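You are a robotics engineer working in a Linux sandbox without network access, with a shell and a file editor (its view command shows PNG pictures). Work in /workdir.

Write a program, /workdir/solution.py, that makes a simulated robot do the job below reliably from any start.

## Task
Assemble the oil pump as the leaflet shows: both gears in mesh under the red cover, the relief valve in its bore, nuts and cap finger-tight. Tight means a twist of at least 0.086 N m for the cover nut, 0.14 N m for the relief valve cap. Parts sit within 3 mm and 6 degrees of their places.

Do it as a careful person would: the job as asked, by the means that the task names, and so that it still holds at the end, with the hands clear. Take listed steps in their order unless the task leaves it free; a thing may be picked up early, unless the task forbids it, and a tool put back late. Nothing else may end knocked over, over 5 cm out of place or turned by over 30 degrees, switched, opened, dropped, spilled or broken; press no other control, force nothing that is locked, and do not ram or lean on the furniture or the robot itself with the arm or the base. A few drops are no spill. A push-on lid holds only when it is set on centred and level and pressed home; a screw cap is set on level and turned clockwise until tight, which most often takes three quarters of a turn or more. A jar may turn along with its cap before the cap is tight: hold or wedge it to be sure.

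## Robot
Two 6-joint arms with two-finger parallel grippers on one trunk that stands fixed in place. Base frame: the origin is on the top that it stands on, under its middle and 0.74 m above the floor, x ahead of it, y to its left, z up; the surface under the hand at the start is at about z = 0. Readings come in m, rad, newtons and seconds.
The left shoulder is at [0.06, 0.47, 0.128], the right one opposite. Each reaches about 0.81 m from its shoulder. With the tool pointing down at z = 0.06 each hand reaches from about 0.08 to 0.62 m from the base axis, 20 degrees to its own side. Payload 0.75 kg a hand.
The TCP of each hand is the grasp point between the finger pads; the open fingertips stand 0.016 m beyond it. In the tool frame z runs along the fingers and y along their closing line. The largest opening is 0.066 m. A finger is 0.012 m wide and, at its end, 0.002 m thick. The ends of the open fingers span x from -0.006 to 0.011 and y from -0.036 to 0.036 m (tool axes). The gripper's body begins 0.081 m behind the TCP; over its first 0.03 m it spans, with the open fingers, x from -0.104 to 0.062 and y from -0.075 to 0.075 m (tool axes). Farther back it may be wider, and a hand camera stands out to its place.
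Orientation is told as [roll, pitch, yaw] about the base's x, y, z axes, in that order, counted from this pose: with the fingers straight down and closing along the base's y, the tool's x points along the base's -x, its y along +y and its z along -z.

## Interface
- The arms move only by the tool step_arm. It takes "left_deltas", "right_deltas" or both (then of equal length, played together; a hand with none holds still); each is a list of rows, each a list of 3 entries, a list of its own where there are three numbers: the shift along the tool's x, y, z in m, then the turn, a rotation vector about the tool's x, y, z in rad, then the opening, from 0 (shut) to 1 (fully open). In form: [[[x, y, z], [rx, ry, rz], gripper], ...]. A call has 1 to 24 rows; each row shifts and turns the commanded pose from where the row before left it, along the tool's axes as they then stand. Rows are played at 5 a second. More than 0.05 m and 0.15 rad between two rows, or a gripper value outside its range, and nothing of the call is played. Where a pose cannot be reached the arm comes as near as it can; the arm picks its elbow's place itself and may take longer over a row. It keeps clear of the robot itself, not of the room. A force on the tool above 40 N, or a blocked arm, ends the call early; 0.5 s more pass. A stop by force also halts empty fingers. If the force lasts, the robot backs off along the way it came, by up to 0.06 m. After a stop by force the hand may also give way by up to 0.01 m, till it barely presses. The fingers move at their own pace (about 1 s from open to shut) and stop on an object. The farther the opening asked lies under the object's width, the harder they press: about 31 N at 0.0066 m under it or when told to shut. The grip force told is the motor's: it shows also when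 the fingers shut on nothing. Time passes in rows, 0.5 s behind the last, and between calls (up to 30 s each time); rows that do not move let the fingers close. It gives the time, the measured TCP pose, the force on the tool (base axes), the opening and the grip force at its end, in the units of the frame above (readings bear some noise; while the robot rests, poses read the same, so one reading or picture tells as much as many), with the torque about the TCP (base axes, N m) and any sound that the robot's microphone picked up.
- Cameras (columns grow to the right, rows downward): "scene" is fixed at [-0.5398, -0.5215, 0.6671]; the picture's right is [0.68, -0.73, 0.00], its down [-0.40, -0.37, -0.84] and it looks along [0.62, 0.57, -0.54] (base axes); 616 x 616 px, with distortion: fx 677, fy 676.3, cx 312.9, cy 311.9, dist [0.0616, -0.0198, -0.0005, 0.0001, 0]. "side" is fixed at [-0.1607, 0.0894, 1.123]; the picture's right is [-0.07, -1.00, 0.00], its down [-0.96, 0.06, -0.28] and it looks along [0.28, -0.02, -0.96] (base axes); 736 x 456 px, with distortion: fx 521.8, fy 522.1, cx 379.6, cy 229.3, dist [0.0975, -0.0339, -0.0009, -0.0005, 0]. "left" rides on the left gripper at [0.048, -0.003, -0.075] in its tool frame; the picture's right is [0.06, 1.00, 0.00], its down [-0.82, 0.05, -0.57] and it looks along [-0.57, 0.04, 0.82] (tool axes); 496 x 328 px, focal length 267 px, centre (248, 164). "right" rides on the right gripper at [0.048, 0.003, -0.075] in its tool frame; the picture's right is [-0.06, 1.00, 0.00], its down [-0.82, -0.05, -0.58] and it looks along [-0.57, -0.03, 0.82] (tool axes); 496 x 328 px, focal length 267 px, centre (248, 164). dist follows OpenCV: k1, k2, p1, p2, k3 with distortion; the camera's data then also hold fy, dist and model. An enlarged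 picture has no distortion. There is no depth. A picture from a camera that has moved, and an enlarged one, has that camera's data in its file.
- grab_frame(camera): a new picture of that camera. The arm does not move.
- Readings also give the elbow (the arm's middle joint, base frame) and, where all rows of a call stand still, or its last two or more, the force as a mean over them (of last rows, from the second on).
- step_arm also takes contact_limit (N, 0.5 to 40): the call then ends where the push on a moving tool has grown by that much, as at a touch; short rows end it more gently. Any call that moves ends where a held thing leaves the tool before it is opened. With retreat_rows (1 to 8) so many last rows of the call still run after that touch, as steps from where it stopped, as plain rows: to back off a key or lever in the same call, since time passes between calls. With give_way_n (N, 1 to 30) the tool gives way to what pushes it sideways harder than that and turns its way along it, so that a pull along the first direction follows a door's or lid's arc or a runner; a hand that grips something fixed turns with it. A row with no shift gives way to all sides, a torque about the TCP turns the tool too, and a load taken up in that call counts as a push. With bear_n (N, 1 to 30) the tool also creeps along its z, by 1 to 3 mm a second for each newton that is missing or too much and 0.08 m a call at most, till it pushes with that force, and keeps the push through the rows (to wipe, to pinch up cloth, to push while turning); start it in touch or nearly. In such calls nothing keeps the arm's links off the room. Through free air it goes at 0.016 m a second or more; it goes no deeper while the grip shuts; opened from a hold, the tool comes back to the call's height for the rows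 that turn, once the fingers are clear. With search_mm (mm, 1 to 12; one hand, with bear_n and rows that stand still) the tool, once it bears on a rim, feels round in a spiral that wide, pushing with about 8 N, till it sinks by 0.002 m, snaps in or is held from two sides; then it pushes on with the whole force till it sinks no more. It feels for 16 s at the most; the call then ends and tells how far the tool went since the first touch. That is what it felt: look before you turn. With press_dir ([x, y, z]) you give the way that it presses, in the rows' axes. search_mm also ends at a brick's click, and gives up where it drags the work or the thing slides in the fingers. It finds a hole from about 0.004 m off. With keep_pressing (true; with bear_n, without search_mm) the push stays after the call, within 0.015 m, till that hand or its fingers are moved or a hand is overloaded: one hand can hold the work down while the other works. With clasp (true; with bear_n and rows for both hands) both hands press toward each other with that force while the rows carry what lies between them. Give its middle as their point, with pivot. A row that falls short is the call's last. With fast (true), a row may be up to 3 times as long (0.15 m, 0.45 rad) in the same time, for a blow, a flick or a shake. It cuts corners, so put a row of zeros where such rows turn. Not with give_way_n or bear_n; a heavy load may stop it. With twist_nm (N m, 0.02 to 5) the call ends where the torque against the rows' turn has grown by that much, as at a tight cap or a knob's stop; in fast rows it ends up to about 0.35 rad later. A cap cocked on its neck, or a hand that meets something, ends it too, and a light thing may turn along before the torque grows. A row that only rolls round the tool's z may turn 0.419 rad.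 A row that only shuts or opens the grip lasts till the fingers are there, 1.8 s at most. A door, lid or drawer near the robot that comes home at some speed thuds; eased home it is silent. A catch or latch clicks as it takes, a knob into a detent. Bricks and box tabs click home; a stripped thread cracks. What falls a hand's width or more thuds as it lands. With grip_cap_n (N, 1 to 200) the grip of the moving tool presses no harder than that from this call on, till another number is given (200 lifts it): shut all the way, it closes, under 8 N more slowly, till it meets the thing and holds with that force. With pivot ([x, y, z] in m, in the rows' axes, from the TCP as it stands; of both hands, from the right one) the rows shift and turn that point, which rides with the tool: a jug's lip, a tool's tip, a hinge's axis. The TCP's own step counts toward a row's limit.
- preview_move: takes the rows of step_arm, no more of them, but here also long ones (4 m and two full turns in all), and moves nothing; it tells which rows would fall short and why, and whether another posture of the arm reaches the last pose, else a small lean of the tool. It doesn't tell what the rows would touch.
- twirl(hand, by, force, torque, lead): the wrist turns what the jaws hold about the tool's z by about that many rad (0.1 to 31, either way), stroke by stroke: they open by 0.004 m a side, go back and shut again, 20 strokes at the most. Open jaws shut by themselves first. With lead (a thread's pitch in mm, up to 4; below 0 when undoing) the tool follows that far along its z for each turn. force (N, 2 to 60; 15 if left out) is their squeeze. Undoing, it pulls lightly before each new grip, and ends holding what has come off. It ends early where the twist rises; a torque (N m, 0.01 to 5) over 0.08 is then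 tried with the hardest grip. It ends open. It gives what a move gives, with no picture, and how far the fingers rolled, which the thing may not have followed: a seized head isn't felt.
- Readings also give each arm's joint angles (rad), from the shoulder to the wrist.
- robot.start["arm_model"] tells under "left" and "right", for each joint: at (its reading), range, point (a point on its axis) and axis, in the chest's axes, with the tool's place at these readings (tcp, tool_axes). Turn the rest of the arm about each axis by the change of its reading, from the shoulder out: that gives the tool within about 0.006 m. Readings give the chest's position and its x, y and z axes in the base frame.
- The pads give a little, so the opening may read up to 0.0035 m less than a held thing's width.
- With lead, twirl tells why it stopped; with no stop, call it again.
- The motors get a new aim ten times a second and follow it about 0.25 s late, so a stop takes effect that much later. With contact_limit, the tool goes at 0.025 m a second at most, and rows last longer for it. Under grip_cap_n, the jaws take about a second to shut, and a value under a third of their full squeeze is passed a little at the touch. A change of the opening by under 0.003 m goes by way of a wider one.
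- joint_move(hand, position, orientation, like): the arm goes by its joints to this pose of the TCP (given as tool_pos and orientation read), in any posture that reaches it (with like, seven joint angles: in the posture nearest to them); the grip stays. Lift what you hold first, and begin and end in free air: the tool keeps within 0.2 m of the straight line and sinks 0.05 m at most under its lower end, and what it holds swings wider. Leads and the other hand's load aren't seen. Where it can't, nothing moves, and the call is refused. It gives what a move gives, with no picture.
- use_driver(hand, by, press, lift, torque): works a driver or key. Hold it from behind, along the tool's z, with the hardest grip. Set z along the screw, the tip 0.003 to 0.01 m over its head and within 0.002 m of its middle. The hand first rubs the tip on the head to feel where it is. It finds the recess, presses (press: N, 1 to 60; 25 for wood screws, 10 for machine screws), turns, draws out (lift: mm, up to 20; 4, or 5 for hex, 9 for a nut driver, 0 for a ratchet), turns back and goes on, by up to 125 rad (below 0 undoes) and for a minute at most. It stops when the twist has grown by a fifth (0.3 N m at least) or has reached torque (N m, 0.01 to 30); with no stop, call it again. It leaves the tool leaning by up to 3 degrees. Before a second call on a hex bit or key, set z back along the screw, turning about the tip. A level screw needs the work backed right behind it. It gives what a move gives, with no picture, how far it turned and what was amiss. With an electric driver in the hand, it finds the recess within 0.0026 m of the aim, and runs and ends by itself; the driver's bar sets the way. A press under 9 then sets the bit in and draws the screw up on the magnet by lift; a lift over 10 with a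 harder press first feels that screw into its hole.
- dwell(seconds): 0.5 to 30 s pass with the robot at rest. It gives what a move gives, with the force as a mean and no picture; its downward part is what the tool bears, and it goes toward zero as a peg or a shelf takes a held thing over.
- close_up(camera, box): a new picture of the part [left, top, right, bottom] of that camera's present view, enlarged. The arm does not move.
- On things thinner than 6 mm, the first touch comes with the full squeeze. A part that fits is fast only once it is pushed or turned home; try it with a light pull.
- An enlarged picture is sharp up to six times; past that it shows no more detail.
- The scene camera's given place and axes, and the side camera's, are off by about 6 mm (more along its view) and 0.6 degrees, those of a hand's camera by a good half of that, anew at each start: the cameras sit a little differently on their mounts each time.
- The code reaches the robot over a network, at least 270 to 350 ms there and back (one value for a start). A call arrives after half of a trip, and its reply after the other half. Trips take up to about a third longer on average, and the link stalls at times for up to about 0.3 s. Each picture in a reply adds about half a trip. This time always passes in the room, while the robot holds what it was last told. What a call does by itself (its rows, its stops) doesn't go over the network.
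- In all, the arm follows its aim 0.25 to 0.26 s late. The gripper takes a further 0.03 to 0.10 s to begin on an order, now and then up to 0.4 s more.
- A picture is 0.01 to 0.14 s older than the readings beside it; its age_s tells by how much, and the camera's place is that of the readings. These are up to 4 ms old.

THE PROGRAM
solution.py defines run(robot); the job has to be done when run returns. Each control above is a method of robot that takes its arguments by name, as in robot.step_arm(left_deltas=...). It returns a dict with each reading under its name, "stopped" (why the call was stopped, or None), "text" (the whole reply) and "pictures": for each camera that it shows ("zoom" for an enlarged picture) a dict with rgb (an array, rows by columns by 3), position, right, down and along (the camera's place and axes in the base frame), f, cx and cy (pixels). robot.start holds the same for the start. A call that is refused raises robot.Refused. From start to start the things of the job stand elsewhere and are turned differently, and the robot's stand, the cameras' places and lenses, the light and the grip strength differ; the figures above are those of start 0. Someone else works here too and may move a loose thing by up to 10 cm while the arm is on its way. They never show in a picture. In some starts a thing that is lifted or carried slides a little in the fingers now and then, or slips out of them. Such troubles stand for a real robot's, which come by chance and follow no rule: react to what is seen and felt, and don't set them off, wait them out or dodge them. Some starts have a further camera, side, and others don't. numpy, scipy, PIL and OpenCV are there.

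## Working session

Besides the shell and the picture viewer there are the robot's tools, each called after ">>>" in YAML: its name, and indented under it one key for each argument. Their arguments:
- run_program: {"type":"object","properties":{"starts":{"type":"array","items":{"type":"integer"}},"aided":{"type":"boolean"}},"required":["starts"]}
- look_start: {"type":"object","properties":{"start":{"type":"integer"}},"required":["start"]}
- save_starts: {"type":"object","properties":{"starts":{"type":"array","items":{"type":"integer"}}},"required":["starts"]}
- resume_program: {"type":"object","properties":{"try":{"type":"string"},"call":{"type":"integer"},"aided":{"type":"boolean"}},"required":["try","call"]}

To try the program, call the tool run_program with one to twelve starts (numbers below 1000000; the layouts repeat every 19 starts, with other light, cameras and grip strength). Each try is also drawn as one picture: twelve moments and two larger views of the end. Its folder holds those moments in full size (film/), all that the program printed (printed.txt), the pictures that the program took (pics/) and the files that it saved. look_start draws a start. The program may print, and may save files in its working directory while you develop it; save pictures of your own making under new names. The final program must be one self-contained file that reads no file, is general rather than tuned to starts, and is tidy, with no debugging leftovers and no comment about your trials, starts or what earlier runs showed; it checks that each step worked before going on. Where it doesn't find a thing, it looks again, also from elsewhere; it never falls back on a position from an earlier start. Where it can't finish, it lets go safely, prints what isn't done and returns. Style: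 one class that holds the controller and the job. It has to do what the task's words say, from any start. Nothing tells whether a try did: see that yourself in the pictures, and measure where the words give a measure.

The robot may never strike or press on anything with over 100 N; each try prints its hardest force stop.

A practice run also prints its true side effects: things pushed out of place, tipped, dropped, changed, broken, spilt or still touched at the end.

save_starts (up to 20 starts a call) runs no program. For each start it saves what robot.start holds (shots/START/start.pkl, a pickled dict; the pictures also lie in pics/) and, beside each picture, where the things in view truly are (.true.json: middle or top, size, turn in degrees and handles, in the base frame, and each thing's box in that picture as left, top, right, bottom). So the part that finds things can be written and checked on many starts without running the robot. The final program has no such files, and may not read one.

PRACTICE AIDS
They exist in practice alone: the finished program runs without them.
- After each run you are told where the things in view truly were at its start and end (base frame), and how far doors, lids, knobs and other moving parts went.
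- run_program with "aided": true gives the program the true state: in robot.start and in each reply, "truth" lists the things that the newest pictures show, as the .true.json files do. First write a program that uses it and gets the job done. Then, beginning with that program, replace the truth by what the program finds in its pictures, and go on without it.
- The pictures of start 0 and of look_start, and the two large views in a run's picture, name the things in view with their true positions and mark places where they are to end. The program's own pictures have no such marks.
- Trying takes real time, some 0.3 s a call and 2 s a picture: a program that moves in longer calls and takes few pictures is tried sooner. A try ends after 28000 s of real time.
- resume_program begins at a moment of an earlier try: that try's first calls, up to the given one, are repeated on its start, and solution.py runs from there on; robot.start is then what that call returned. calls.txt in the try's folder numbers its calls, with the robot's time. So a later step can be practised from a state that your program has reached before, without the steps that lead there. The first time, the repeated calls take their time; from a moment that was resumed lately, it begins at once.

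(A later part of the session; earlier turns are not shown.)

View /workdir/runs/045_start235/film.png

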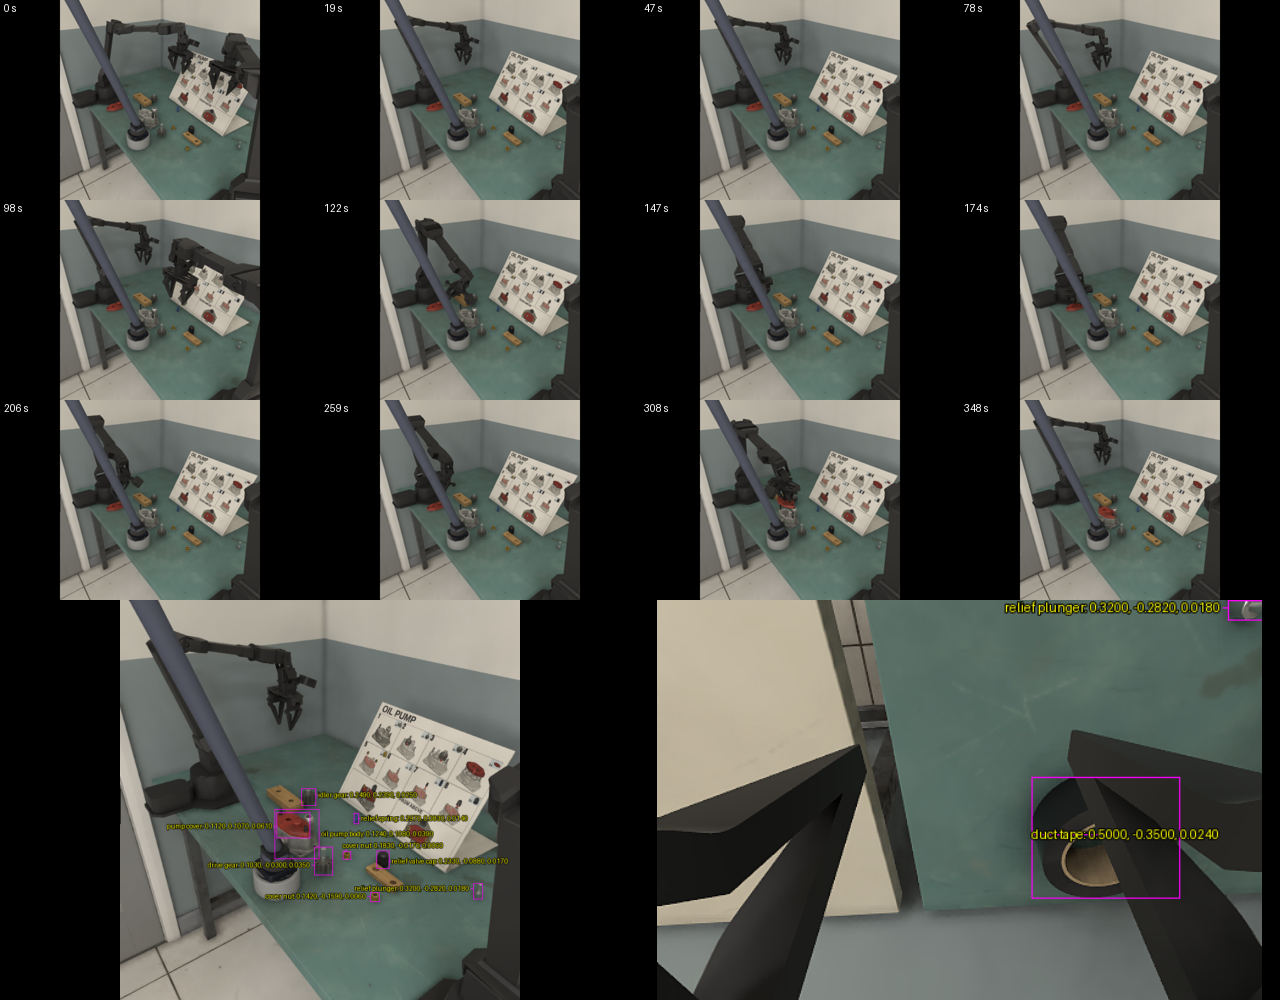

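```bash
cd /workdir && cat fin.sh && wc -l src/* && diff -r src tmp/src_041 | head -300
```

```text
cat src/[a-y]_*.py | grep -v '#DBG$' > solution.py; python3 -m py_compile solution.py
   112 src/a_geom.py
   286 src/b_shapes.py
   205 src/c_view.py
   311 src/d_arm.py
   218 src/e_find.py
   374 src/f_bench.py
   821 src/g_job.py
  2327 total
diff -r src/e_find.py tmp/src_041/e_find.py
118,134d117
< def best_top(view, shape, guesses, height, least):
<     """The share of the edges over a height that show, at the guess where it is highest; and that.
< 
<     With too few of them in view it is a half, which tells nothing.
<     """
<     tries = []
<     for guess in guesses:
<         which, _, pixels, normals = view.outline(shape, guess)
<         top, share = shape.edges[which, 2] > height, 0.5
<         if top.sum() > least:
<             reach = max(0.45 * view.scale(guess[:3, 3]), 1.2)
<             offsets, strengths = view.edges_near(pixels[top], normals[top], reach + 1)
<             share = ((np.abs(offsets) < reach) & (strengths > 0.15)).any(1).mean()
<         tries.append((share, guess))
<     return max(tries, key=lambda t: t[0])
< 
< 
136a120
>     drive, tries = SHAPES['drive'], []
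138,139c122,131
<     guesses = [end @ upright(0, 0, 0, tooth * np.pi / 5) for end in ends for tooth in range(5)]
<     share, guess = best_top(view, SHAPES['drive'], guesses, 52, 100)
---
>     for end, tooth in itertools.product(ends, range(5)):
>         guess = end @ upright(0, 0, 0, tooth * np.pi / 5)
>         which, _, pixels, normals = view.outline(drive, guess)
>         stub, share = drive.edges[which, 2] > 52, 0.5
>         if stub.sum() > 100:
>             reach = max(0.45 * view.scale(T[:3, 3]), 1.2)
>             offsets, strengths = view.edges_near(pixels[stub], normals[stub], reach + 1)
>             share = ((np.abs(offsets) < reach) & (strengths > 0.15)).any(1).mean()
>         tries.append((share, guess))
>     share, guess = max(tries, key=lambda t: t[0])
141,152d132
< 
< 
< def tell_cover(view, match):
<     """A match of the cover, turned over where its boss clearly tells; lying on that, it slopes."""
<     cover, over, face_up = SHAPES['cover'], pose(EZ * COVER_Z, DOWN), match.T[2, 2] > 0
<     T = match.T if face_up else match.T @ over
<     guesses = T, T @ upright(0, 0, 0, np.pi)
<     share, guess = best_top(view, cover, guesses, 20, 50)
<     match.boss = share  #DBG
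<     if share < 0.4 and 0.12 < abs(T[2, 0]) < 0.5:
<         return locate(view, cover, min(guesses, key=lambda T: T[2, 0]) @ over, 2, 0)
<     return locate(view, cover, guess, 2, 0) if share > 0.6 and not face_up else match
diff -r src/f_bench.py tmp/src_041/f_bench.py
13,15c13,14
< # The tilts at which a kind may be let go on the bench; from the small ones it tips upright.
< RELEASES = {**RESTS, 'nut': (0, 20, 40, 90, 105, 180), 'cap': (0, 15, 90, 180),
<             'cover': (0, 55, 68, 78, 180)}
---
> # The tilts at which a kind may be let go on the bench; from under 42 degrees it falls upright.
> RELEASES = {**RESTS, 'nut': (0, 20, 40, 90, 105, 180), 'cap': (0, 15, 90, 180)}
99c98
<         self.daring = 0     # by how much a pose may cut into the narrowest margins
---
>         self.daring = 0     # by how much a pose may cut into the margins
112c111
<     def obstacles(self, but=(), narrow=False):
---
>     def obstacles(self, but=()):
114c113
<         clouds = [(points, 3 if narrow else margin) for points, margin in self.fixtures.values()]
---
>         clouds = list(self.fixtures.values())
274c273
<         obstacles, costs = self.obstacles([part], narrow=self.daring > 0), {}
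---
>         obstacles, costs = self.obstacles([part]), {}
290,292c289
<                 if spun:
<                     target = target @ grip.spin
<                     target = raised(target, -min(apply(target, part.cloud)[:, 2].min(), 0))
---
>                 target = target @ grip.spin if spun else target
349c346
<         tilts = [tilt for tilt in RELEASES[part.kind] if not tilt or tilt < lying - 30]
---
>         tilts = [tilt for tilt in RELEASES.get(part.kind, [0]) if not tilt or tilt < lying - 30]
355c352
<         tilts = [tilt for tilt in RELEASES[part.kind] if abs(tilt - lying) < 30]
---
>         tilts = [tilt for tilt in RESTS.get(part.kind, [0]) if abs(tilt - lying) < 30]
365c362
<         for tilt in RELEASES[part.kind]:
---
>         for tilt in RELEASES.get(part.kind, [0]):
diff -r src/g_job.py tmp/src_041/g_job.py
233,236d232
<         if part.kind == 'cover' and self.surveyed:
<             m0 = match  #DBG
<             match = tell_cover(view, match)
<             self.log('boss', m0.boss, match.share)  #DBG
484c480
<         room = self.bench.clearance(arm, T, grip.wide, self.bench.obstacles([part], narrow=True))
---
>         room = self.bench.clearance(arm, T, grip.wide, self.bench.obstacles([part]))
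```

```bash
cd /workdir && grep -n "20\.5\|0\.0205" src/*.py
```

```text
src/f_bench.py:7:         'cover': [(2, 8, 56.5, 180, 0), (POCKET_X, 20.5, 22, 15, 25)],
```

```bash
cd /workdir && cat src/f_bench.py
```

```text
# ---------------------------------------------------------- model of the bench

# Where each kind can be gripped: x and z of the pads' middle, width, turn between grips, cost.
GEAR_GRIPS = [(0, 43, 13, 18, 0), (0, 25, 41, 36, 40), (0, 7, 13, 18, 50)]
GRIPS = {'body': [(POCKET_X, 43, 58.7, 180, 0), (-POCKET_X, 43, 58.7, 180, 0)],
         'drive': GEAR_GRIPS, 'idler': GEAR_GRIPS,
         'cover': [(2, 8, 56.5, 180, 0), (POCKET_X, 20.5, 22, 15, 25)],
         'nut': [(0, 8, 14, 10, 0), (0, 1, 19, 15, 45)],
         'plunger': [(0, 32.5, 6.7, 15, 0), (0, 9, 13.9, 15, 30)],
         'spring': [(0, 24, 12, 15, 0), (0, 14, 12, 15, 30)],
         'cap': [(0, 20, 27, 10, 0), (0, 6, 27, 30, 30)]}
PAD_Z = 11.0
# The tilts at which a kind may be let go on the bench; from the small ones it tips upright.
RELEASES = {**RESTS, 'nut': (0, 20, 40, 90, 105, 180), 'cap': (0, 15, 90, 180),
            'cover': (0, 55, 68, 78, 180)}
# Each thread's pitch, the length over which it runs down, and the twist that is read when it is
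# tight: the one asked for, and a margin for the wrist's friction and the reading's noise.
THREADS = {'nut': (1.2, 7.2, 0.086 + 0.1), 'cap': (1.5, 6.0, 0.14 + 0.07)}
# The leaflet's steps: the part, its seat in the body's frame, and how far over that it engages.
STEPS = [('drive', upright(-POCKET_X, 0, POCKET_Z - TEETH_Z0), 22),
         ('idler', upright(POCKET_X, 0, POCKET_Z - TEETH_Z0), 22),
         ('cover', upright(0, 0, DECK_Z), 34),
         ('nut', upright(STUD_X, 0, DECK_Z + COVER_Z), 15),
         ('nut', upright(-STUD_X, 0, DECK_Z + COVER_Z), 15),
         ('plunger', upright(0, TOWER_Y, 34), 26),
         ('spring', upright(0, TOWER_Y, 48), 23),
         ('cap', upright(0, TOWER_Y, 48), 29)]


def tube(radius, start, end):
    """Points on the surface of a column."""
    centres = np.linspace(start, end, int(np.linalg.norm(np.subtract(end, start)) / 15) + 2)
    circle = np.pad(ring(radius, corners=int(radius / 2.5) + 4), ((0, 0), (0, 1)))
    return (centres[:, None] + circle).reshape(-1, 3)


def tips_height(T, gap):
    return T[2] @ (3.5, 0, TIP_Z, 1) - 5 * abs(T[2, 0]) - (gap / 2 + 2) * abs(T[2, 1])


class Grip:
    """A pose G of the tool in a part's frame."""

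    def __init__(self, G, width, cost=0.0):
        self.G, self.width, self.cost = G, width, cost
        self.wide = min(width + 12, FULL_GAP)  # the opening for coming down on the part
        self.loose = 1.16 * width + 4          # the opening for passing a hexagon's corners
        x, y = G[:2, int(abs(G[2, 1]) < 0.7)]  # the tool's y, or in a grip on the ends its x
        self.spin = upright(0, 0, 0, -np.arctan2(y, x))  # turns that line onto the part's x

    def at(self, T):
        """The tool's pose for the part at T, raised a little if the tips would meet the bench."""
        T = T @ self.G
        return raised(T, min(max(1 - tips_height(T, self.wide), 0), 3.5))


@functools.cache
def grips_of(kind, leans, dearest=np.inf, shifts=(0,)):
    """The grips, leaning by these degrees and so far off centre, that touch with the pads alone."""
    pads, cloud, grips = pose((0 if kind in THREADS else -3, 0, -PAD_Z)), Part(kind).cloud, []
    for x, z, across, step, cost in GRIPS[kind]:
        for turn, lean, shift in itertools.product(range(0, 360, step), leans, shifts):
            skew = abs(wrap(turn, 60)) if kind in THREADS and z > 2 else 0
            width = across * np.cos((30 - skew) * DEG) / np.cos(30 * DEG)
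            G = upright(x, 0, z, turn * DEG) @ pose(EX * shift, rot(EY * lean * DEG) @ DOWN) @ pads
            inside = (FINGER[0].outside(apply(inv(G @ side), cloud)).max(1).min() < 0
                      for side in finger_poses(width + 1) + finger_poses(width + 10))
            price = cost + 40 * bool(skew) + 6 * abs(shift)
            if price <= dearest and abs(shift) < 0.7 * width and not any(inside):
                grips.append(Grip(G, width, price + 20 * bool(lean) + 0.5 * abs(lean)))
    return grips


def ends_of(kind):
    """The grips on the two ends of a part that can lie level."""
    length = SHAPES[kind].height
    if 90 not in RESTS.get(kind, ()) or length > FULL_GAP:
        return []
    middle, pads = pose(EZ * length / 2, rot(EX * np.pi / 2)), pose((-3, 0, -PAD_Z))
    return [Grip(middle @ pose(rotation=rot(EY * turn * DEG) @ rot(EZ * flip)) @ pads, length)
            for turn in range(0, 360, 6) for flip in (0, np.pi)]


def flats_of(kind):
    """The upright grips on the flats of a nut or the cap."""
    return grips_of(kind, (0,), 0)


class Bench:
    """What stands on the bench, and the poses and routes that keep clear of it."""

    def __init__(self, arms):
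        self.arms = arms
        self.parts = [Part(kind) for kind in [*SHAPES, 'nut']]
        self.body = self.parts[0]
        self.fixtures = {}  # points on the things that stay, and the margin to keep from them
        self.screens = []   # the same things as solids that block the view
        self.letdowns = []  # the arms and tool poses with which a try has failed
        self.daring = 0     # by how much a pose may cut into the narrowest margins
        self.set_fixture('foot', tube(48, (0, 0, 0), (0, 0, 60)), 7)
        self.set_fixture('trunk', tube(22, (0, 0, 60), (-125, 0, 460)), 7)
        for arm, (radius, height) in itertools.product(arms, ((100, 12), (62, 85), (38, 160))):
            self.set_fixture((arm.name, radius), tube(radius, arm.base, arm.base + height * EZ), 6)

    def set_fixture(self, name, points, margin):
        self.fixtures[name] = points, margin
        self.screens = [(Solid(corners), np.eye(4)) for corners, _ in self.fixtures.values()]

    def known(self, but=()):
        return [part for part in self.parts if part.T is not None and part not in but]

    def obstacles(self, but=(), narrow=False):
        """Points on everything except these parts, and the margin to keep from each."""
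        clouds = [(points, 3 if narrow else margin) for points, margin in self.fixtures.values()]
        for part in self.known(but):
            loose = part.seat is None and part is not self.body
            clouds.append((apply(part.T, part.cloud), 2 if loose else 0))
        return np.vstack([np.c_[points, np.full(len(points), margin)] for points, margin in clouds])

    def rested(self, part, T, eye, doubt):
        """A seen pose, moved along the line of sight till the part rests; and at what height."""
        if not part.shape.period and abs(T[2, 2]) < 0.45:
            level = part.resting(90, np.arctan2(T[0, 2], -T[1, 2]))
            T = pose(part.middle(T) - part.middle(level)) @ level
        ray, cloud = (part.middle(T) - eye) * 0.17 / part.shape.reach, apply(T, part.cloud)
        heights = np.arange(1 if part is self.body or 'rack' in part.kind else 85)
        shifts = np.outer(heights - cloud[:, 2].min(), (ray * ray[2] + EZ) / (ray[2] ** 2 + 1))
        sunk, sinking = np.zeros((2, len(heights)))
        for thing in self.known([part]):
            for share, depth in ((sunk, 0), (sinking, 2.5)):
                points = apply(inv(thing.T), cloud + shifts[:, None] - EZ * depth)
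                share += thing.shape.contains(points).mean(1)
        cost = (shifts[:, 2] / (doubt + abs(ray[2]))) ** 2 + 100 * sunk
        cost += (heights > 0) * np.where(sinking > sunk, 12, 80)
        return pose(shifts[cost.argmin()]) @ T, cost.argmin()

    def clearance(self, arm, T, gap, obstacles, load=None):
        """The room left round the gripper at tool pose T, and round the load in it."""
        solids = arm.solids(T, gap) + ([(load.solid, T @ arm.hold)] if load else [])
        near = obstacles[np.linalg.norm(obstacles[:, :3] - apply(T, -80 * EZ), axis=1) < 190]
        room = min(apply(T, PALM_RIM)[:, 2].min() - 6, 5 * tips_height(T, gap), 40)
        for solid, at in solids if len(near) else ():
            room = min(room, (solid.outside(apply(inv(at), near[:, :3])).max(1) - near[:, 3]).min())
        return room

    def pose_cost(self, arm, T, gap, obstacles, approach):
        """How awkward it is to come to tool pose T from another; infinite if it cannot be done."""
        q, before = arm.solve(T), arm.solve(approach)
        if q is None or before is None or min(q[2], before[2]) < 0.75:
            return np.inf
        leeway = min(map(arm.leeway, (q, (q + before) / 2, before))) - 3
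        room = self.clearance(arm, T, gap, obstacles)
        if min(room, leeway) < -self.daring:
            return np.inf
        high = obstacles[obstacles[:, 3] > 2]
        roomy = min(self.clearance(arm, at, gap, high) for at in (T, approach))
        reach = np.linalg.norm((backed(T, 200)[:3, 3] - arm.base)[:2])
        at_body = self.body.T is not None and apart(T, self.body.T) <= 70
        facing = (inv(T) @ self.body.T)[0, 3] if at_body else 0
        letdowns = sum(other is arm and np.linalg.norm(between(T, at) * (1, 1, 1, 40, 40, 40)) < 20
                       for other, at in self.letdowns)
        faults = (4 * (5 - room), 0.5 * (25 - roomy), 2 * (12 - leeway), 0.15 * (reach - 480),
                  0.15 * (190 - reach), 20 * (abs(q[5]) - 2.6), 30 * (0.6 - q[4]), abs(q[5]),
                  200 * (q[2] - 2.55), 0.1 * facing + 7, 15 * letdowns)
        return np.maximum(faults, 0).sum() if roomy > -self.daring and letdowns < 2 else np.inf

    def lifted(self, arm, T, height):
        """The joint angles for a pose over T, drawn in or out as far as the reach demands."""
        outward = unit((T[:3, 3] - arm.base) * (1, 1, 0))
        for shift in (0, -20, 20, -45, 45, -80, 80):
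            q = arm.solve(pose(outward * shift + EZ * height) @ T)
            if q is not None and q[2] > 0.6 and arm.leeway(q) > (2 if height < 70 else 12):
                return q
        return None

    @staticmethod
    def stride(a, b):
        """The number of rows that it takes from one set of joint angles to another."""
        change = np.abs(b - a)
        return max(np.linalg.norm(change[:3] * (15, 13, 11)),
                   7.5 * (change[0] + change[3] + change[5]), 7 * change[4])

    @staticmethod
    def high_poses(arm, goal):
        """Joint angles scattered high over the way to a goal, for detours."""
        start, end = arm.tool()[:3, 3], arm.tool(goal)[:3, 3]
        random = np.random.default_rng(0)
        for _ in range(2000):
            x, y, _ = start + random.random() * (end - start) + random.normal(0, 90, 3)
            place = np.clip(x, 0, 280 if arm.held else 420), y, random.uniform(130, 280)
            q = arm.solve(pose(place, DOWN))
            if q is not None:
                share = random.choice([0, 1, random.uniform(-0.5, 1.5)])
                q[5] = arm.q[5] + share * (goal - arm.q)[5]
                if abs(q[5]) < 3:
                    yield q

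    def route(self, arm, goal):
        """Joint waypoints from where the arm is to the goal that keep clear of everything."""
        obstacles = self.obstacles([arm.held])
        gap = max(arm.gap, arm.opening)
        start, end = arm.tool(), arm.tool(goal)

        def room(q):
            T = arm.tool(q)
            lowest = T[2, 3] - TIP_Z
            if arm.held:
                lowest = apply(T @ arm.hold, arm.held.cloud)[:, 2].min()
            return min(lowest, arm.leeway(q), self.clearance(arm, T, gap, obstacles, arm.held))

        def needed(q):
            return min(wanted, *[given - 2 + 3 * self.stride(q, at) for at, given in ends])

        def clear(a, b):
            key = a.tobytes(), b.tobytes(), wanted
            if key not in checked:
                steps = np.linspace(a, b, int(2 * self.stride(a, b)) + 2)
                checked[key] = all(room(q) > needed(q) for q in steps)
            return checked[key]

        def aside(T):
            around = (arm.solve(upright(*shift, 35) @ T) for shift in ring(60, corners=12))
            return max((q for q in around if q is not None), key=room, default=None)

        checked, ends = {}, [(q, room(q)) for q in (arm.q, goal)]
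        ups, downs = ([q] + [self.lifted(arm, T, h) for h in (35, 75, 120, 190)]
                      for q, T in ((arm.q, start), (goal, end)))
        high_poses = self.high_poses(arm, goal)
        for detours, wanted in ((0, 12), (12, 12), (0, 5), (0, 0), (40, 3)):
            if not wanted:
                ups, downs = ups + [aside(start)], downs + [aside(end)]
            vias = list(itertools.islice(high_poses, detours)) or [None]
            routes = [[q for q in (arm.q, up, via, down, goal) if q is not None]
                      for up, via, down in itertools.product(ups, vias, downs)]
            routes.sort(key=lambda route: sum(map(self.stride, route, route[1:])))
            for waypoints in routes:
                if all(map(clear, waypoints, waypoints[1:])):
                    return waypoints
        return None

    def lookouts(self):
        """Poses high over the bench: the arm, the tool's pose and the cells in its view."""
        obstacles, found = self.obstacles(), []
        options = itertools.product(self.arms, (5, 30, 55, 80), (275, 380), range(0, 360, 45))
        for arm, bearing, reach, yaw in options:
            place = arm.base + rot(-EZ * arm.outward[1] * bearing * DEG) @ (reach, 0, 230)
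            T = upright(*place, yaw * DEG) @ pose(rotation=DOWN)
            if self.pose_cost(arm, T, FULL_GAP, obstacles, T) < 10:
                view = View(arm.picture, T @ arm.lens(), arm.solids(T, FULL_GAP)[:4] + self.screens)
                near = np.linalg.norm(BENCH_CELLS - view.T[:3, 3], axis=1) < 480
                seen = view.open_to(BENCH_CELLS) & view.open_to(BENCH_CELLS + 70 * EZ)
                found.append((arm, T, near & seen))
        return found

    def vantage(self, arm):
        """A tool pose nearby from which the camera sees the most of the body past the load."""
        obstacles, cloud = self.obstacles([arm.held]), apply(self.body.T, self.body.cloud)

        def sight(T):
            room = self.clearance(arm, T, arm.gap, obstacles, arm.held)
            if room < 8 or self.pose_cost(arm, T, arm.gap, obstacles, T) == np.inf:
                return 0
            blockers = arm.solids(T, arm.gap)[:4] + [(arm.held.shape, T @ arm.hold)]
            return View(arm.picture, T @ arm.lens(), blockers).open_to(cloud).mean()

        shifts = [(0, 0), *ring(60, corners=12)]
        return max((upright(*shift) @ arm.tool() for shift in shifts), key=sight)

    def cheapest(self, part, arms, grips, source, targets, rise, spun=False):
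        """The best (cost, arm, grip, target) for taking a part from a pose, or from the hand.

        If spun, the targets turn about their own axes so that the fingers close level.
        """
        obstacles, costs = self.obstacles([part], narrow=self.daring > 0), {}

        def cost(arm, T, gap, approach):
            key = arm.name, gap, (T * (20, 20, 20, 1) + 0.123).round().astype(int).tobytes()
            if key not in costs:
                steep = T[2, 2] < -0.4 and abs(T[2, 1]) < 0.7
                costs[key] = self.pose_cost(arm, T, gap, obstacles, approach) if steep else np.inf
            return costs[key]

        best = np.inf, None, None, None
        for grip, arm in itertools.product(sorted(grips, key=lambda grip: grip.cost), arms):
            taking = grip.cost
            if source is not None and taking < best[0]:
                T = grip.at(source)
                taking += cost(arm, T, grip.wide, backed(T, 35)) + 40 * abs(T[2, 1])
            for target in targets if taking < best[0] else ():
                if spun:
                    target = target @ grip.spin
                    target = raised(target, -min(apply(target, part.cloud)[:, 2].min(), 0))
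                T = grip.at(target)
                total = taking + cost(arm, T, grip.width + 6, raised(T, rise))
                if total < best[0]:
                    best = total, arm, grip, target
        return best

    def sweep(self, part, place, obstacles):
        """The best (cost, arm, first tool pose, angle) of a stroke that turns a part there."""
        grip = flats_of(part.kind)[0]
        poses = [upright(*place, -k * 6 * DEG) @ grip.G for k in range(60)]
        best = np.inf, None, None, None
        for arm in self.arms:
            costs = [self.pose_cost(arm, T, grip.loose, obstacles, raised(T, 35)) for T in poses]
            rolls = [arm.solve(T)[5] if cost < np.inf else 0 for T, cost in zip(poses, costs)]
            for first, flats in itertools.product(range(60), range(1, 6)):
                span = np.arange(first - 1, first + 10 * flats + 1) % 60
                cost = np.take(costs, span).mean() + 0.2 * np.take(costs, span).max() + 80 / flats
                if cost < best[0] and np.abs(np.diff(np.take(rolls, span))).max() < 1:
                    best = cost, arm, poses[first], flats * np.pi / 3
        return best

    def free_spots(self, part, tilt):
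        """Poses for setting a part down in the open, handy for its own side and for the body's."""
        low = self.obstacles([part])
        spots = np.mgrid[80:241:20, -300:301:20].reshape(2, -1).T
        size = np.ptp(part.box, axis=1)[:3 if tilt else 2].max()
        room = cKDTree(low[low[:, 2] < 120, :2]).query(spots)[0] - size / 2
        cost = 0.03 * np.linalg.norm(spots - part.T[:2, 3], axis=1) - np.minimum(room, 50)
        cost[room < 14] = np.inf
        for T in (part.T, self.body.T):
            nearer = min(self.arms, key=lambda arm: apart(pose(arm.base), T))
            reach = np.linalg.norm(spots - nearer.base[:2], axis=1)
            cost += np.maximum(np.abs(reach - 360) - 80, 0) ** 2 / 200
        chosen = []
        while len(chosen) < 4 and cost.min() < np.inf:
            chosen.append(spots[cost.argmin()])
            cost[np.linalg.norm(spots - chosen[-1], axis=1) < 45] = np.inf
        return [upright(*spot) @ part.resting(lean, yaw * DEG)
                for spot in chosen for yaw in range(0, 360, 30) for lean in {tilt, -tilt}]

    def relay(self, part, source, tilts, further_grips=()):
        """An arm and a grip that set a part down in the open, at the first tilt that will do."""
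        lying = tilt_of(source) / DEG
        leans = tuple(lean for lean in range(-180, 180, 12) if abs(abs(lean) - lying) < 62)
        usual = (grips_of(part.kind, leans, np.inf, shifts) for shifts in ((0,), (4, -4, 7, -7)))
        for grips in itertools.chain(usual, [further_grips]):
            for tilt in tilts:
                spots = self.free_spots(part, tilt)
                _, arm, grip, _ = self.cheapest(part, self.arms, grips, source, spots, 35, True)
                if arm:
                    return arm, grip
        return None

    def righting(self, part, source):
        """An arm and a grip that set a part down upright, or more nearly so than at source."""
        lying = tilt_of(source) / DEG
        tilts = [tilt for tilt in RELEASES[part.kind] if not tilt or tilt < lying - 30]
        return self.relay(part, source, tilts)

    def freeing(self, part):
        """An arm and a grip that lift a part out of a tight spot as it lies."""
        lying = tilt_of(part.T) / DEG
        tilts = [tilt for tilt in RELEASES[part.kind] if abs(tilt - lying) < 30]
        plan = self.relay(part, part.T, tilts, ends_of(part.kind))
        self.daring = 2
        plan = plan or self.relay(part, part.T, tilts, ends_of(part.kind))
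        self.daring = 0
        return plan

    def resting_place(self, arm):
        """A pose for setting the held part down: upright, or lying so that it can be righted."""
        part, grips, makeshift = arm.held, [Grip(inv(arm.hold), arm.width)], None
        for tilt in RELEASES[part.kind]:
            options = [self.cheapest(part, [arm], grips, None, [T], 35, True)
                       for T in self.free_spots(part, tilt)]
            for cost, _, _, T in sorted(options, key=lambda option: option[0])[:8]:
                if cost < np.inf and (tilt < 42 or self.righting(part, T)):
                    return T
                makeshift = T if makeshift is None else makeshift
        return part.source if makeshift is None else makeshift
```

```bash
cd /workdir && sed -n 1,430p src/g_job.py
```

```text
# ------------------------------------------------------------------- the job

class Setback(Exception):
    """A step did not work as planned."""


class Lost(Setback):
    """A part is nowhere to be seen."""


class PumpAssembly:
    """Drives the robot through the leaflet's steps."""

    def __init__(self, robot):
        self.robot = robot
        self.arms = [Arm(name, robot.start) for name in ('left', 'right')]
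        self.watchers = [Camera(name, robot.start) for name in ('side', 'scene')
                         if name in robot.start['pictures']]
        self.calibration = Calibration(self.arms + self.watchers)
        self.bench = Bench(self.arms)
        self.body = self.bench.body
        spare = list(self.bench.parts)
        self.steps = [(spare.pop([part.kind for part in spare].index(kind)), seat, engage)
                      for kind, seat, engage in STEPS]
        self.fitted = []
        self.surveyed = False
        self.station = None  # where the body stood before the robot moved it
        self.attempt = None  # the arm and the tool pose of the try in hand
        self.to_turn = 0.0   # the angle that the thread in work is expected to run yet

    # ---- moving

    def order(self, control, **arguments):
        try:
            reply = getattr(self.robot, control)(**arguments)
        except self.robot.Refused as refusal:
            for arm in self.arms:
                arm.command, arm.adrift = arm.q + arm.lead(arm.q), True
            raise Setback(f'{control} was refused: {refusal}') from None
        for arm in self.arms:
            arm.read(reply)
        self.reply = reply  #DBG
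        return reply

    def anchor(self, arm):
        """Set a doubtful command afresh, as rows only change it, and bend a stretched elbow."""
        drift = arm.drift()
        if not arm.adrift and np.abs(drift).max() < 0.009:
            return
        bend = max(0.5 - arm.q[2], 0) * np.array([0, -0.52, 1, 0, -0.48, 0])
        command = arm.balance(arm.q + bend) - drift
        T = arm.chain(command)[0]
        angles = Rotation.from_matrix(T[:3, :3] @ DOWN).as_euler('xyz')
        self.log('ANCHOR', arm.name, drift * 1e3)  #DBG
        with contextlib.suppress(Setback):
            self.order('joint_move', hand=arm.name, position=(T[:3, 3] / 1000).tolist(),
                       orientation=angles.tolist(), like=np.insert(command, 2, 0).tolist())
            arm.command, arm.adrift = command, False
            arm.trim = {way: trim - drift for way, trim in arm.trim.items()}

    def send(self, arm, commands, **options):
        """Play joint commands as rows, splitting those that are too long."""
        rows, at = [], arm.chain(arm.command)[0]
        for command in commands:
            step = between(at, arm.chain(command)[0])
            rolls = np.array_equal(command[:5], arm.command[:5])
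            turn = abs(command[5] - arm.command[5]) if rolls else np.linalg.norm(step[3:])
            pieces = int(max(np.linalg.norm(step[:3]) / 46, turn / (0.41 if rolls else 0.145))) + 1
            for q in np.linspace(arm.command, command, pieces + 1)[1:]:
                to = arm.chain(q)[0]
                step, at = between(np.eye(4), inv(at) @ to), to
                step[:5] *= not rolls
                rows.append([(step[:3] / 1000).tolist(), step[3:].tolist(), arm.opening / FULL_GAP])
            arm.command = command
        for first in range(0, len(rows), 24):
            deltas = {arm.name + '_deltas': rows[first:first + 24]}
            reply = self.order('step_arm', **deltas, **options)
            if reply['stopped']:
                arm.command, arm.adrift = arm.q + arm.drift(), True
                if not options:
                    raise Setback(f"the {arm.name} arm was stopped: {reply['stopped']}")
                break
        return reply

    def follow(self, arm, waypoints, pace=1.0):
        """Ease through joint waypoints, leading each joint by its friction, and learn that lead."""
        run = np.r_[0, np.cumsum(list(map(Bench.stride, waypoints, waypoints[1:])))]
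        row = np.arange(int(run[-1] / pace) + 3) + 1
        speed = np.minimum(np.minimum(row / 2, (row[::-1] / 3) ** 2), 1)
        marks = np.cumsum(speed) / speed.sum() * run[-1]
        path = np.column_stack([np.interp(marks, run, joint) for joint in np.transpose(waypoints)])
        moving = np.ptp(waypoints, axis=0) > arm.LEAST_STEP
        commands, last = [], arm.q
        for q in path:
            arm.way = np.where(moving & (q != last), np.sign(q - last), arm.way)
            commands.append(np.where(moving, q + arm.lead(q), arm.command))
            last = q
        q0 = arm.q  #DBG
        self.send(arm, commands)
        self.moves.append((arm.name, self.reply['time_s'], q0, last, arm.q, arm.command, arm.way, moving, arm.gravity(last), arm.held and arm.held.kind))  #DBG
        short = np.where(moving, last - arm.q, 0)
        if np.abs(short).max() > 0.05:
            arm.command, arm.adrift = arm.q + arm.lead(arm.q), True
            raise Setback(f'the {arm.name} arm fell short')
        for way, trim in arm.trim.items():
            trim += np.where(arm.way == way, 0.35, 0.15) * short
            np.clip(trim, -0.025, 0.025, out=trim)

    def glide(self, arm, T, pace=0.5):
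        """Move the tool along a straight line."""
        start = arm.tool()
        step = between(start, T)
        pieces = int(np.linalg.norm(step[:3]) / 8) + 1
        waypoints = [arm.solve(nudged(start, step * (k + 1) / pieces)) for k in range(pieces)]
        if any(q is None or abs(q[5] - arm.q[5]) > np.pi for q in waypoints):
            raise Setback(f'a pose is out of the reach of the {arm.name} arm')
        self.follow(arm, [arm.q] + waypoints, pace)

    def settle(self, arm, T, tolerance):
        """Glide to T and correct till the tool is within tolerance of it."""
        for tries in range(10):
            miss = np.linalg.norm(between(arm.tool(), T) * (1, 1, 0.5, 25, 25, 15))
            if miss < tolerance + 0.13 * max(tries - 2, 0):
                break
            self.glide(arm, T)
        self.log('settle', tries, between(arm.tool(), T) * K)  #DBG

    def travel(self, arm, T):
        """Take the tool to T by a clear route, once the other arm is out of the way."""
        for other in self.arms:
            if other is not arm:
                self.park(other)
        self.go(arm, T)

    def go(self, arm, T):
        self.anchor(arm)
        goal = arm.solve(T)
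        waypoints = None if goal is None else self.bench.route(arm, goal)
        if waypoints is None:
            raise Setback(f'the {arm.name} arm has no clear way')
        arm.parked = False
        self.follow(arm, waypoints)
        self.log('travel', arm.name, len(waypoints), T[:3, 3], between(arm.tool(), T) * K)  #DBG

    def hover(self, arm, T, height):
        """Travel to a pose over T."""
        q = self.bench.lifted(arm, T, height)
        if q is None:
            raise Setback(f'a pose is out of the reach of the {arm.name} arm')
        self.travel(arm, arm.tool(q))

    def park(self, arm):
        if not arm.parked:
            self.go(arm, pose(arm.base + (270, 0, 170), DOWN))
            arm.parked = True

    def lower(self, arm, T, step, expected):
        """Go down to T step by step; returns by how much something held the tool up.

        Friction alone can spoil a step, so a stall above the expected height has to come twice.
        """
        trim = copy.deepcopy(arm.trim)
        left, stalls = (arm.tool() - T)[2, 3], 0
        while left > 0.8:
            drop = min(step, left)
            self.glide(arm, raised(T, left - drop))
            gone = left - (arm.tool() - T)[2, 3]
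            left -= gone
            self.log('lower', between(arm.tool(), T) * K, self.reply[arm.name + '_ft_force'])  #DBG
            stalled = gone < (0.7 if arm.force[2] > 10 else 0.3) * drop
            stalls = stalls + 1 if stalled else max(stalls - 0.5, 0)
            if stalled and (left < expected or stalls >= 2):
                arm.trim = trim
                break
        return left

    def set_fingers(self, arm, opening):
        """Let the arm rest where it is while the fingers go to an opening, or shut on a part."""
        arm.opening = min(opening, FULL_GAP)
        run = abs(arm.gap - max(arm.opening, arm.width))
        self.send(arm, [arm.balance(arm.q)] * (3 + int(run / 12)))

    # ---- looking

    def close_up(self, camera, T, box, but=None):
        """An enlarged view of a box given in the frame T."""
        whole = View(camera.picture, camera.eye(camera.q))
        flat = np.array([[-1.0, -1.0], [1.0, 1.0]])
        if box is not WHOLE_VIEW:
            pixels = whole.project(apply(T, corners_of(box)))
            flat = np.clip((pixels - whole.centre) / whole.f, -1, 1)
        flat *= 1 + camera.picture.get('dist', [0])[0] * (flat ** 2).sum(1, keepdims=True)
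        pixels = np.clip(flat * whole.f + whole.centre, 0, whole.size)
        size = whole.size * np.clip((np.ptp(pixels, axis=0) / whole.size).max(), 1 / 6, 1)
        corner = np.clip((pixels.min(0) + pixels.max(0) - size) / 2, 0, whole.size - size)
        bounds = [int(bound) for bound in np.r_[corner, corner + size]]
        reply = self.robot.close_up(camera=camera.name, box=bounds)
        self.note(reply)  #DBG
        return View(reply['pictures']['zoom'], whole.T, self.blockers(camera, but))

    def blockers(self, camera, but=None):
        """What may hide things from a camera, other than this part and those fitted to it."""
        parts = [(part.shape, part.T) for part in self.bench.known([but] + self.fitted)]
        hands = [solid for arm in self.arms
                 for solid in arm.solids(arm.tool(), arm.gap)[:4 if arm is camera else None]]
        return hands + self.bench.screens + parts

    def view_of(self, camera, part, margin):
        self.update_places()
        return self.close_up(camera, part.T, part.box + (-margin, margin), part)

    def find_fingers(self, arm):
        """Learn where the camera sits on the hand from how it sees the open fingers."""
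        shape = fingers_shape(arm.gap)
        view = View(arm.picture, arm.lens())
        _, shift = view.slide(shape, np.eye(4), 8, 0.4)
        guess = pose(view.T[:3, :2] @ shift / view.scale(np.zeros(3)))
        match = refine(shape, guess, [view], [4, 4, 4, 0.01, 0.01, 0.01], (3, 2, 1, 0.6, 0.4, 0.3))
        self.log('fingers', match.share)  #DBG
        if match.share > 0.8:
            self.calibration.add_fingers(arm, match)

    def update_places(self):
        for arm in self.arms:
            if arm.held:
                arm.held.T = arm.tool() @ arm.hold
        for part in self.bench.parts:
            if part.seat is not None:
                part.T = None if self.body.T is None else self.body.T @ part.seat

    def take_in(self, camera, part, view, match):
        """Place a part by its match; one that stands upright also calibrates the camera."""
        if part.kind == 'cover' and self.surveyed:
            m0 = match  #DBG
            match = tell_cover(view, match)
            self.log('boss', m0.boss, match.share)  #DBG
        T, height = self.bench.rested(part, match.T, view.T[:3, 3], 1.5 if self.surveyed else 15)
        if height or tilt_of(T) > (0.3 if part.kind != 'cover' or not self.surveyed else 0.09):
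            part.T, part.landmark = T, None
            return
        size = 2 if 'rack' in part.kind else part.shape.reach
        part.landmark = self.calibration.add(camera, view.T, match, size, part.landmark)
        for other in self.bench.parts:
            if other.landmark is not None:
                other.T = self.calibration.landmark(other.landmark)
        self.update_places()
        view.T, view.blockers = camera.eye(camera.q), self.blockers(camera, part)
        slack = [2, 2, 0.3, 1e-4, 1e-4, 0.4 / part.shape.reach]
        part.T = refine(part.shape, part.T, [view], slack, (1, 0.5, 0.3)).T
        self.update_places()

    def spot(self, camera, part):
        """Measure a part that rests on the bench; False if it is in plain view no longer."""
        doubt = np.array([9, 9, 6, 0, 0, 0.03])
        if part.landmark is not None:
            doubt = np.sqrt(np.diag(self.calibration.expected(camera, part.landmark)))
        span = 3 * doubt[:2].max() + 8
        view = self.view_of(camera, part, span)
        if len(view.outline(part.shape, part.T)[0]) < 80:
            self.log('HIDDEN', part.kind)  #DBG
            return True
        turn = 0.55 if part.shape.reach < 30 else 3 * doubt[5] + 0.05
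        match = locate(view, part.shape, part.T, 8, turn / 2)
        if match.share < 0.72:
            wider = locate(view, part.shape, part.T, span, turn, 2.5 * doubt[2])
            match = right_way_round(view, part.shape, wider if wider.share > match.share else match)
        tipped = abs(tilt_of(match.T) - tilt_of(part.T))
        seen = match.share > 0.58 and match.count > 60 and tipped < 0.25
        if seen and part.kind in GEARS:
            seen = tell_gear(view, part.kind, match.T)[0] == part.kind
            if not seen: self.log('OTHERGEAR')  #DBG
        if seen:
            self.take_in(camera, part, view, match)
        self.show(('look_' if seen else 'lost_') + part.kind, view, part, match)  #DBG
        return seen

    def look(self, arm, part):
        """Measure a part from close by, and search for it if it is no longer there."""
        if not self.spot(arm, part):
            self.search(part, arm)
            raise Setback(f'the {part.kind} was not where it had been')

    def glimpse(self, arm):
        """Trim the body's pose by the little that shows past the cover; False if that won't do."""
        body, mark = self.body, self.body.landmark
        if mark is None or self.calibration.expected(arm, mark)[:3, :3].trace() > 2:
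            return False
        view, slack = self.view_of(arm, body, 8), [1, 1, 0.3, 1e-4, 1e-4, 0.003]
        match = refine(body.shape, body.T, [view], slack, (2, 1.2, 0.6, 0.4))
        self.log('glimpse', between(body.T, match.T) * K)  #DBG
        self.show('lost_glimpse', view, body, match)  #DBG
        if match.count < 80 or match.share < 0.55:
            return False
        body.T = match.T
        return True

    def look_in_hand(self, arm):
        """Measure how the held part sits in the fingers; False if that cannot be made out."""
        part = arm.held
        if arm.emptied():
            raise Setback(f'the {part.kind} has left the fingers')
        view = self.view_of(arm, part, 12)
        local, spans = view.moved(inv(arm.tool())), (2, 1.2, 0.6, 0.4, 0.3)
        match = refine(part.shape, arm.hold, [local], [2, 0.5, 0.7, 0.02, 0.1, 0.05], spans)
        if match.share < arm.hold_share - 0.07:
            deep = TIP_Z - apply(arm.hold, part.cloud)[:, 2].min()
            slid = [pose((x, 0, PAD_Z + z), rot(EY * swing)) @ pose(-EZ * PAD_Z) @ arm.hold
                    for x in (-3, 0, 3) for z in np.arange(-6, deep, 1.2)
                    for swing in np.arange(-4, 5) * 0.08]
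            slid.sort(key=lambda T: -local.slide(part.shape, T, 0, 0.5)[0])
            slack = [1, 0.5, 4, 0.02, 0.2, 0.05]
            for guess in slid[:5]:
                other = refine(part.shape, guess, [local], slack, spans, arm.hold)
                match = other if other.share > match.share + 0.02 else match
        self.log('hold change', between(arm.hold, match.T) * K, 'gap', arm.gap)  #DBG
        if match.share > 0.48:
            arm.hold, arm.hold_share = match.T, max(match.share, 0.75)
        self.update_places()
        self.show('held_' + part.kind, view, part, match)  #DBG
        return match.share > 0.48

    def look_on_body(self, arm, part, aside=1.0, upward=2.0):
        """A part's pose in the body's frame, within this leeway of its seat, or else None."""
        view = self.view_of(arm, part, 10)
        guess = locate(view, part.shape, part.T, 7, 12 / part.shape.reach).T
        eye, leeway = view.T[:3, 3], np.array([aside, aside, upward])
        ray = (part.middle(guess) - eye) / leeway
        depth = ray @ ((part.middle(part.T) - part.middle(guess)) / leeway) / (ray @ ray)
        slack, anchor = [*leeway, 0.03, 0.03, 1], upright(*part.T[:3, 3], yaw_of(guess))
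        guess = pose(ray * leeway * depth) @ guess
        match = refine(part.shape, guess, [view], slack, (1.2, 0.6, 0.4, 0.3), anchor)
        found = inv(self.body.T) @ match.T
        self.log('on body', between(part.seat, found) * K, match.share)  #DBG
        self.show('onbody_' + part.kind, view, part, match)  #DBG
        there = apart(found, part.seat) < 2.5 + aside and tilt_of(found) < 0.12
        return found if there and match.share > 0.55 else None

    # ---- searching

    def loose_parts(self):
        held = [arm.held for arm in self.arms]
        return [part for part in self.bench.parts if part.seat is None and part not in held]

    def identify(self, camera, view, pixel, suspects, propped):
        """Take a close look at the thing at a pixel, and take it in if it is one of these parts."""
        reach = max(part.shape.reach for part in suspects) + 35
        box = (-reach, reach), (-reach, reach), (0,)
        zoom = self.close_up(camera, pose(view.on_plane(pixel, 10)), box)
        kinds = {part.kind: part for part in suspects if part.T is None or not propped}
        kind, match = recognise(zoom, view.rays(pixel), kinds.values(), propped)
        alike = [part for part in self.loose_parts() if part.kind == kind]
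        if not alike:
            return
        part = min(alike, key=lambda part: 20 if part.T is None else apart(part.T, match.T))
        place = pose(part.middle(match.T))
        rivals = [other for other in suspects if other is not part and other.T is not None
                  and apart(pose(other.middle(other.T)), place) < 15]
        if not any(self.spot(camera, other) for other in [part] + rivals if other.T is not None):
            for other in rivals:
                other.T = other.landmark = None
            self.take_in(camera, part, zoom, match)
            self.show('found_' + part.kind, zoom, part, match)  #DBG
            self.log('found by', camera.name, np.array(match.parts))  #DBG
            view.T, view.blockers = camera.eye(camera.q), self.blockers(camera)

    def scan(self, camera, box, propped=False):
        """Look over a piece of the bench for the parts whose places are not known."""
        view = self.close_up(camera, np.eye(4), box)
        masks = colour_masks(view)
        for colour in ('red', 'brass', 'blue', 'grey'):
            for pixel, area in blots(view, masks[colour])[:12]:
                size = area / view.scale(view.on_plane(pixel, 10)) ** 2
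                suspects = [part for part in self.loose_parts() if part.shape.colour == colour
                            and 0.12 < size / np.prod(np.sort(np.ptp(part.box, axis=1))[1:]) < 1.8]
                unexplained = view.open_to(view.on_plane([pixel], -0.5))[0]
                if unexplained and any(part.T is None for part in suspects):
                    self.identify(camera, view, pixel, suspects, propped)

    def scan_from_afar(self, wanted):
        """Scan the bench through the fixed cameras till the wanted parts are found."""
        for camera, y in itertools.product(self.watchers, (0, 325, -325)):
            if any(part.T is None for part in wanted):
                self.scan(camera, ((-50, 420), (y - 215, y + 215), (0,)))

    def scan_body(self, arm, part):
        """The pose of one of the larger parts if it shows on top of the body, or else None."""
        if self.body.T is None or part.shape.reach < 15:
            return None
        view, matches = self.close_up(arm, self.body.T, self.body.box + (-25, 25), part), []
        for T in guesses_on(view, self.body, part):
            T, height = self.bench.rested(part, T, view.T[:3, 3], 15)
            matches.append(locate(view, part.shape, T, 2, 0) if height else Match(T))
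        match = max(matches, key=lambda match: match.share ** 2 * match.count)
        self.show('lost_scanbody_' + part.kind, view, part, match)  #DBG
        sure = match.share > (0.65 if part.kind in GEARS else 0.77) and match.count > 300
        return match.T if sure else None

    def look_out(self, arm, T, propped=False):
        """From a high pose, calibrate the arm on the known parts and scan for the others."""
        arm.opening = arm.opening if arm.held else FULL_GAP
        self.travel(arm, T)
        marks = [part for part in self.bench.known()
                 if part.landmark is not None and 'rack' not in part.kind]
        for part in sorted(marks, key=lambda part: -part.shape.reach):
            view = View(arm.picture, arm.eye(arm.q), self.blockers(arm, part))
            in_view = view.open_to(apply(part.T, part.cloud)).mean() > 0.8
            if in_view and view.scale(part.T[:3, 3]) > 0.6:
                self.spot(arm, part)
        if len(self.bench.known()) < len(self.bench.parts):
            self.scan(arm, WHOLE_VIEW, propped)

    def search(self, part, arm=None):
        """Find a part anew: as the cameras stand, then from lookouts, first round its place."""
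        weights = np.ones(len(BENCH_CELLS))
        if part.T is not None:
            weights += 20 * cells_near(part.T, 130)
        self.log('SEARCH', part.kind)  #DBG
        part.T = part.landmark = part.seat = None
        self.update_places()
        if arm:
            self.scan(arm, WHOLE_VIEW)
        self.scan_from_afar([part])
        lookouts = self.bench.lookouts() if part.T is None else []
        for tries in range(20):
            if arm and part.T is None:
                part.T = self.scan_body(arm, part)
            if part.T is not None:
                return
            gains = [weights[cells].sum() / (2 if arm.held else 1) for arm, _, cells in lookouts]
            arm, T, cells = lookouts[np.argmax(gains)]
```

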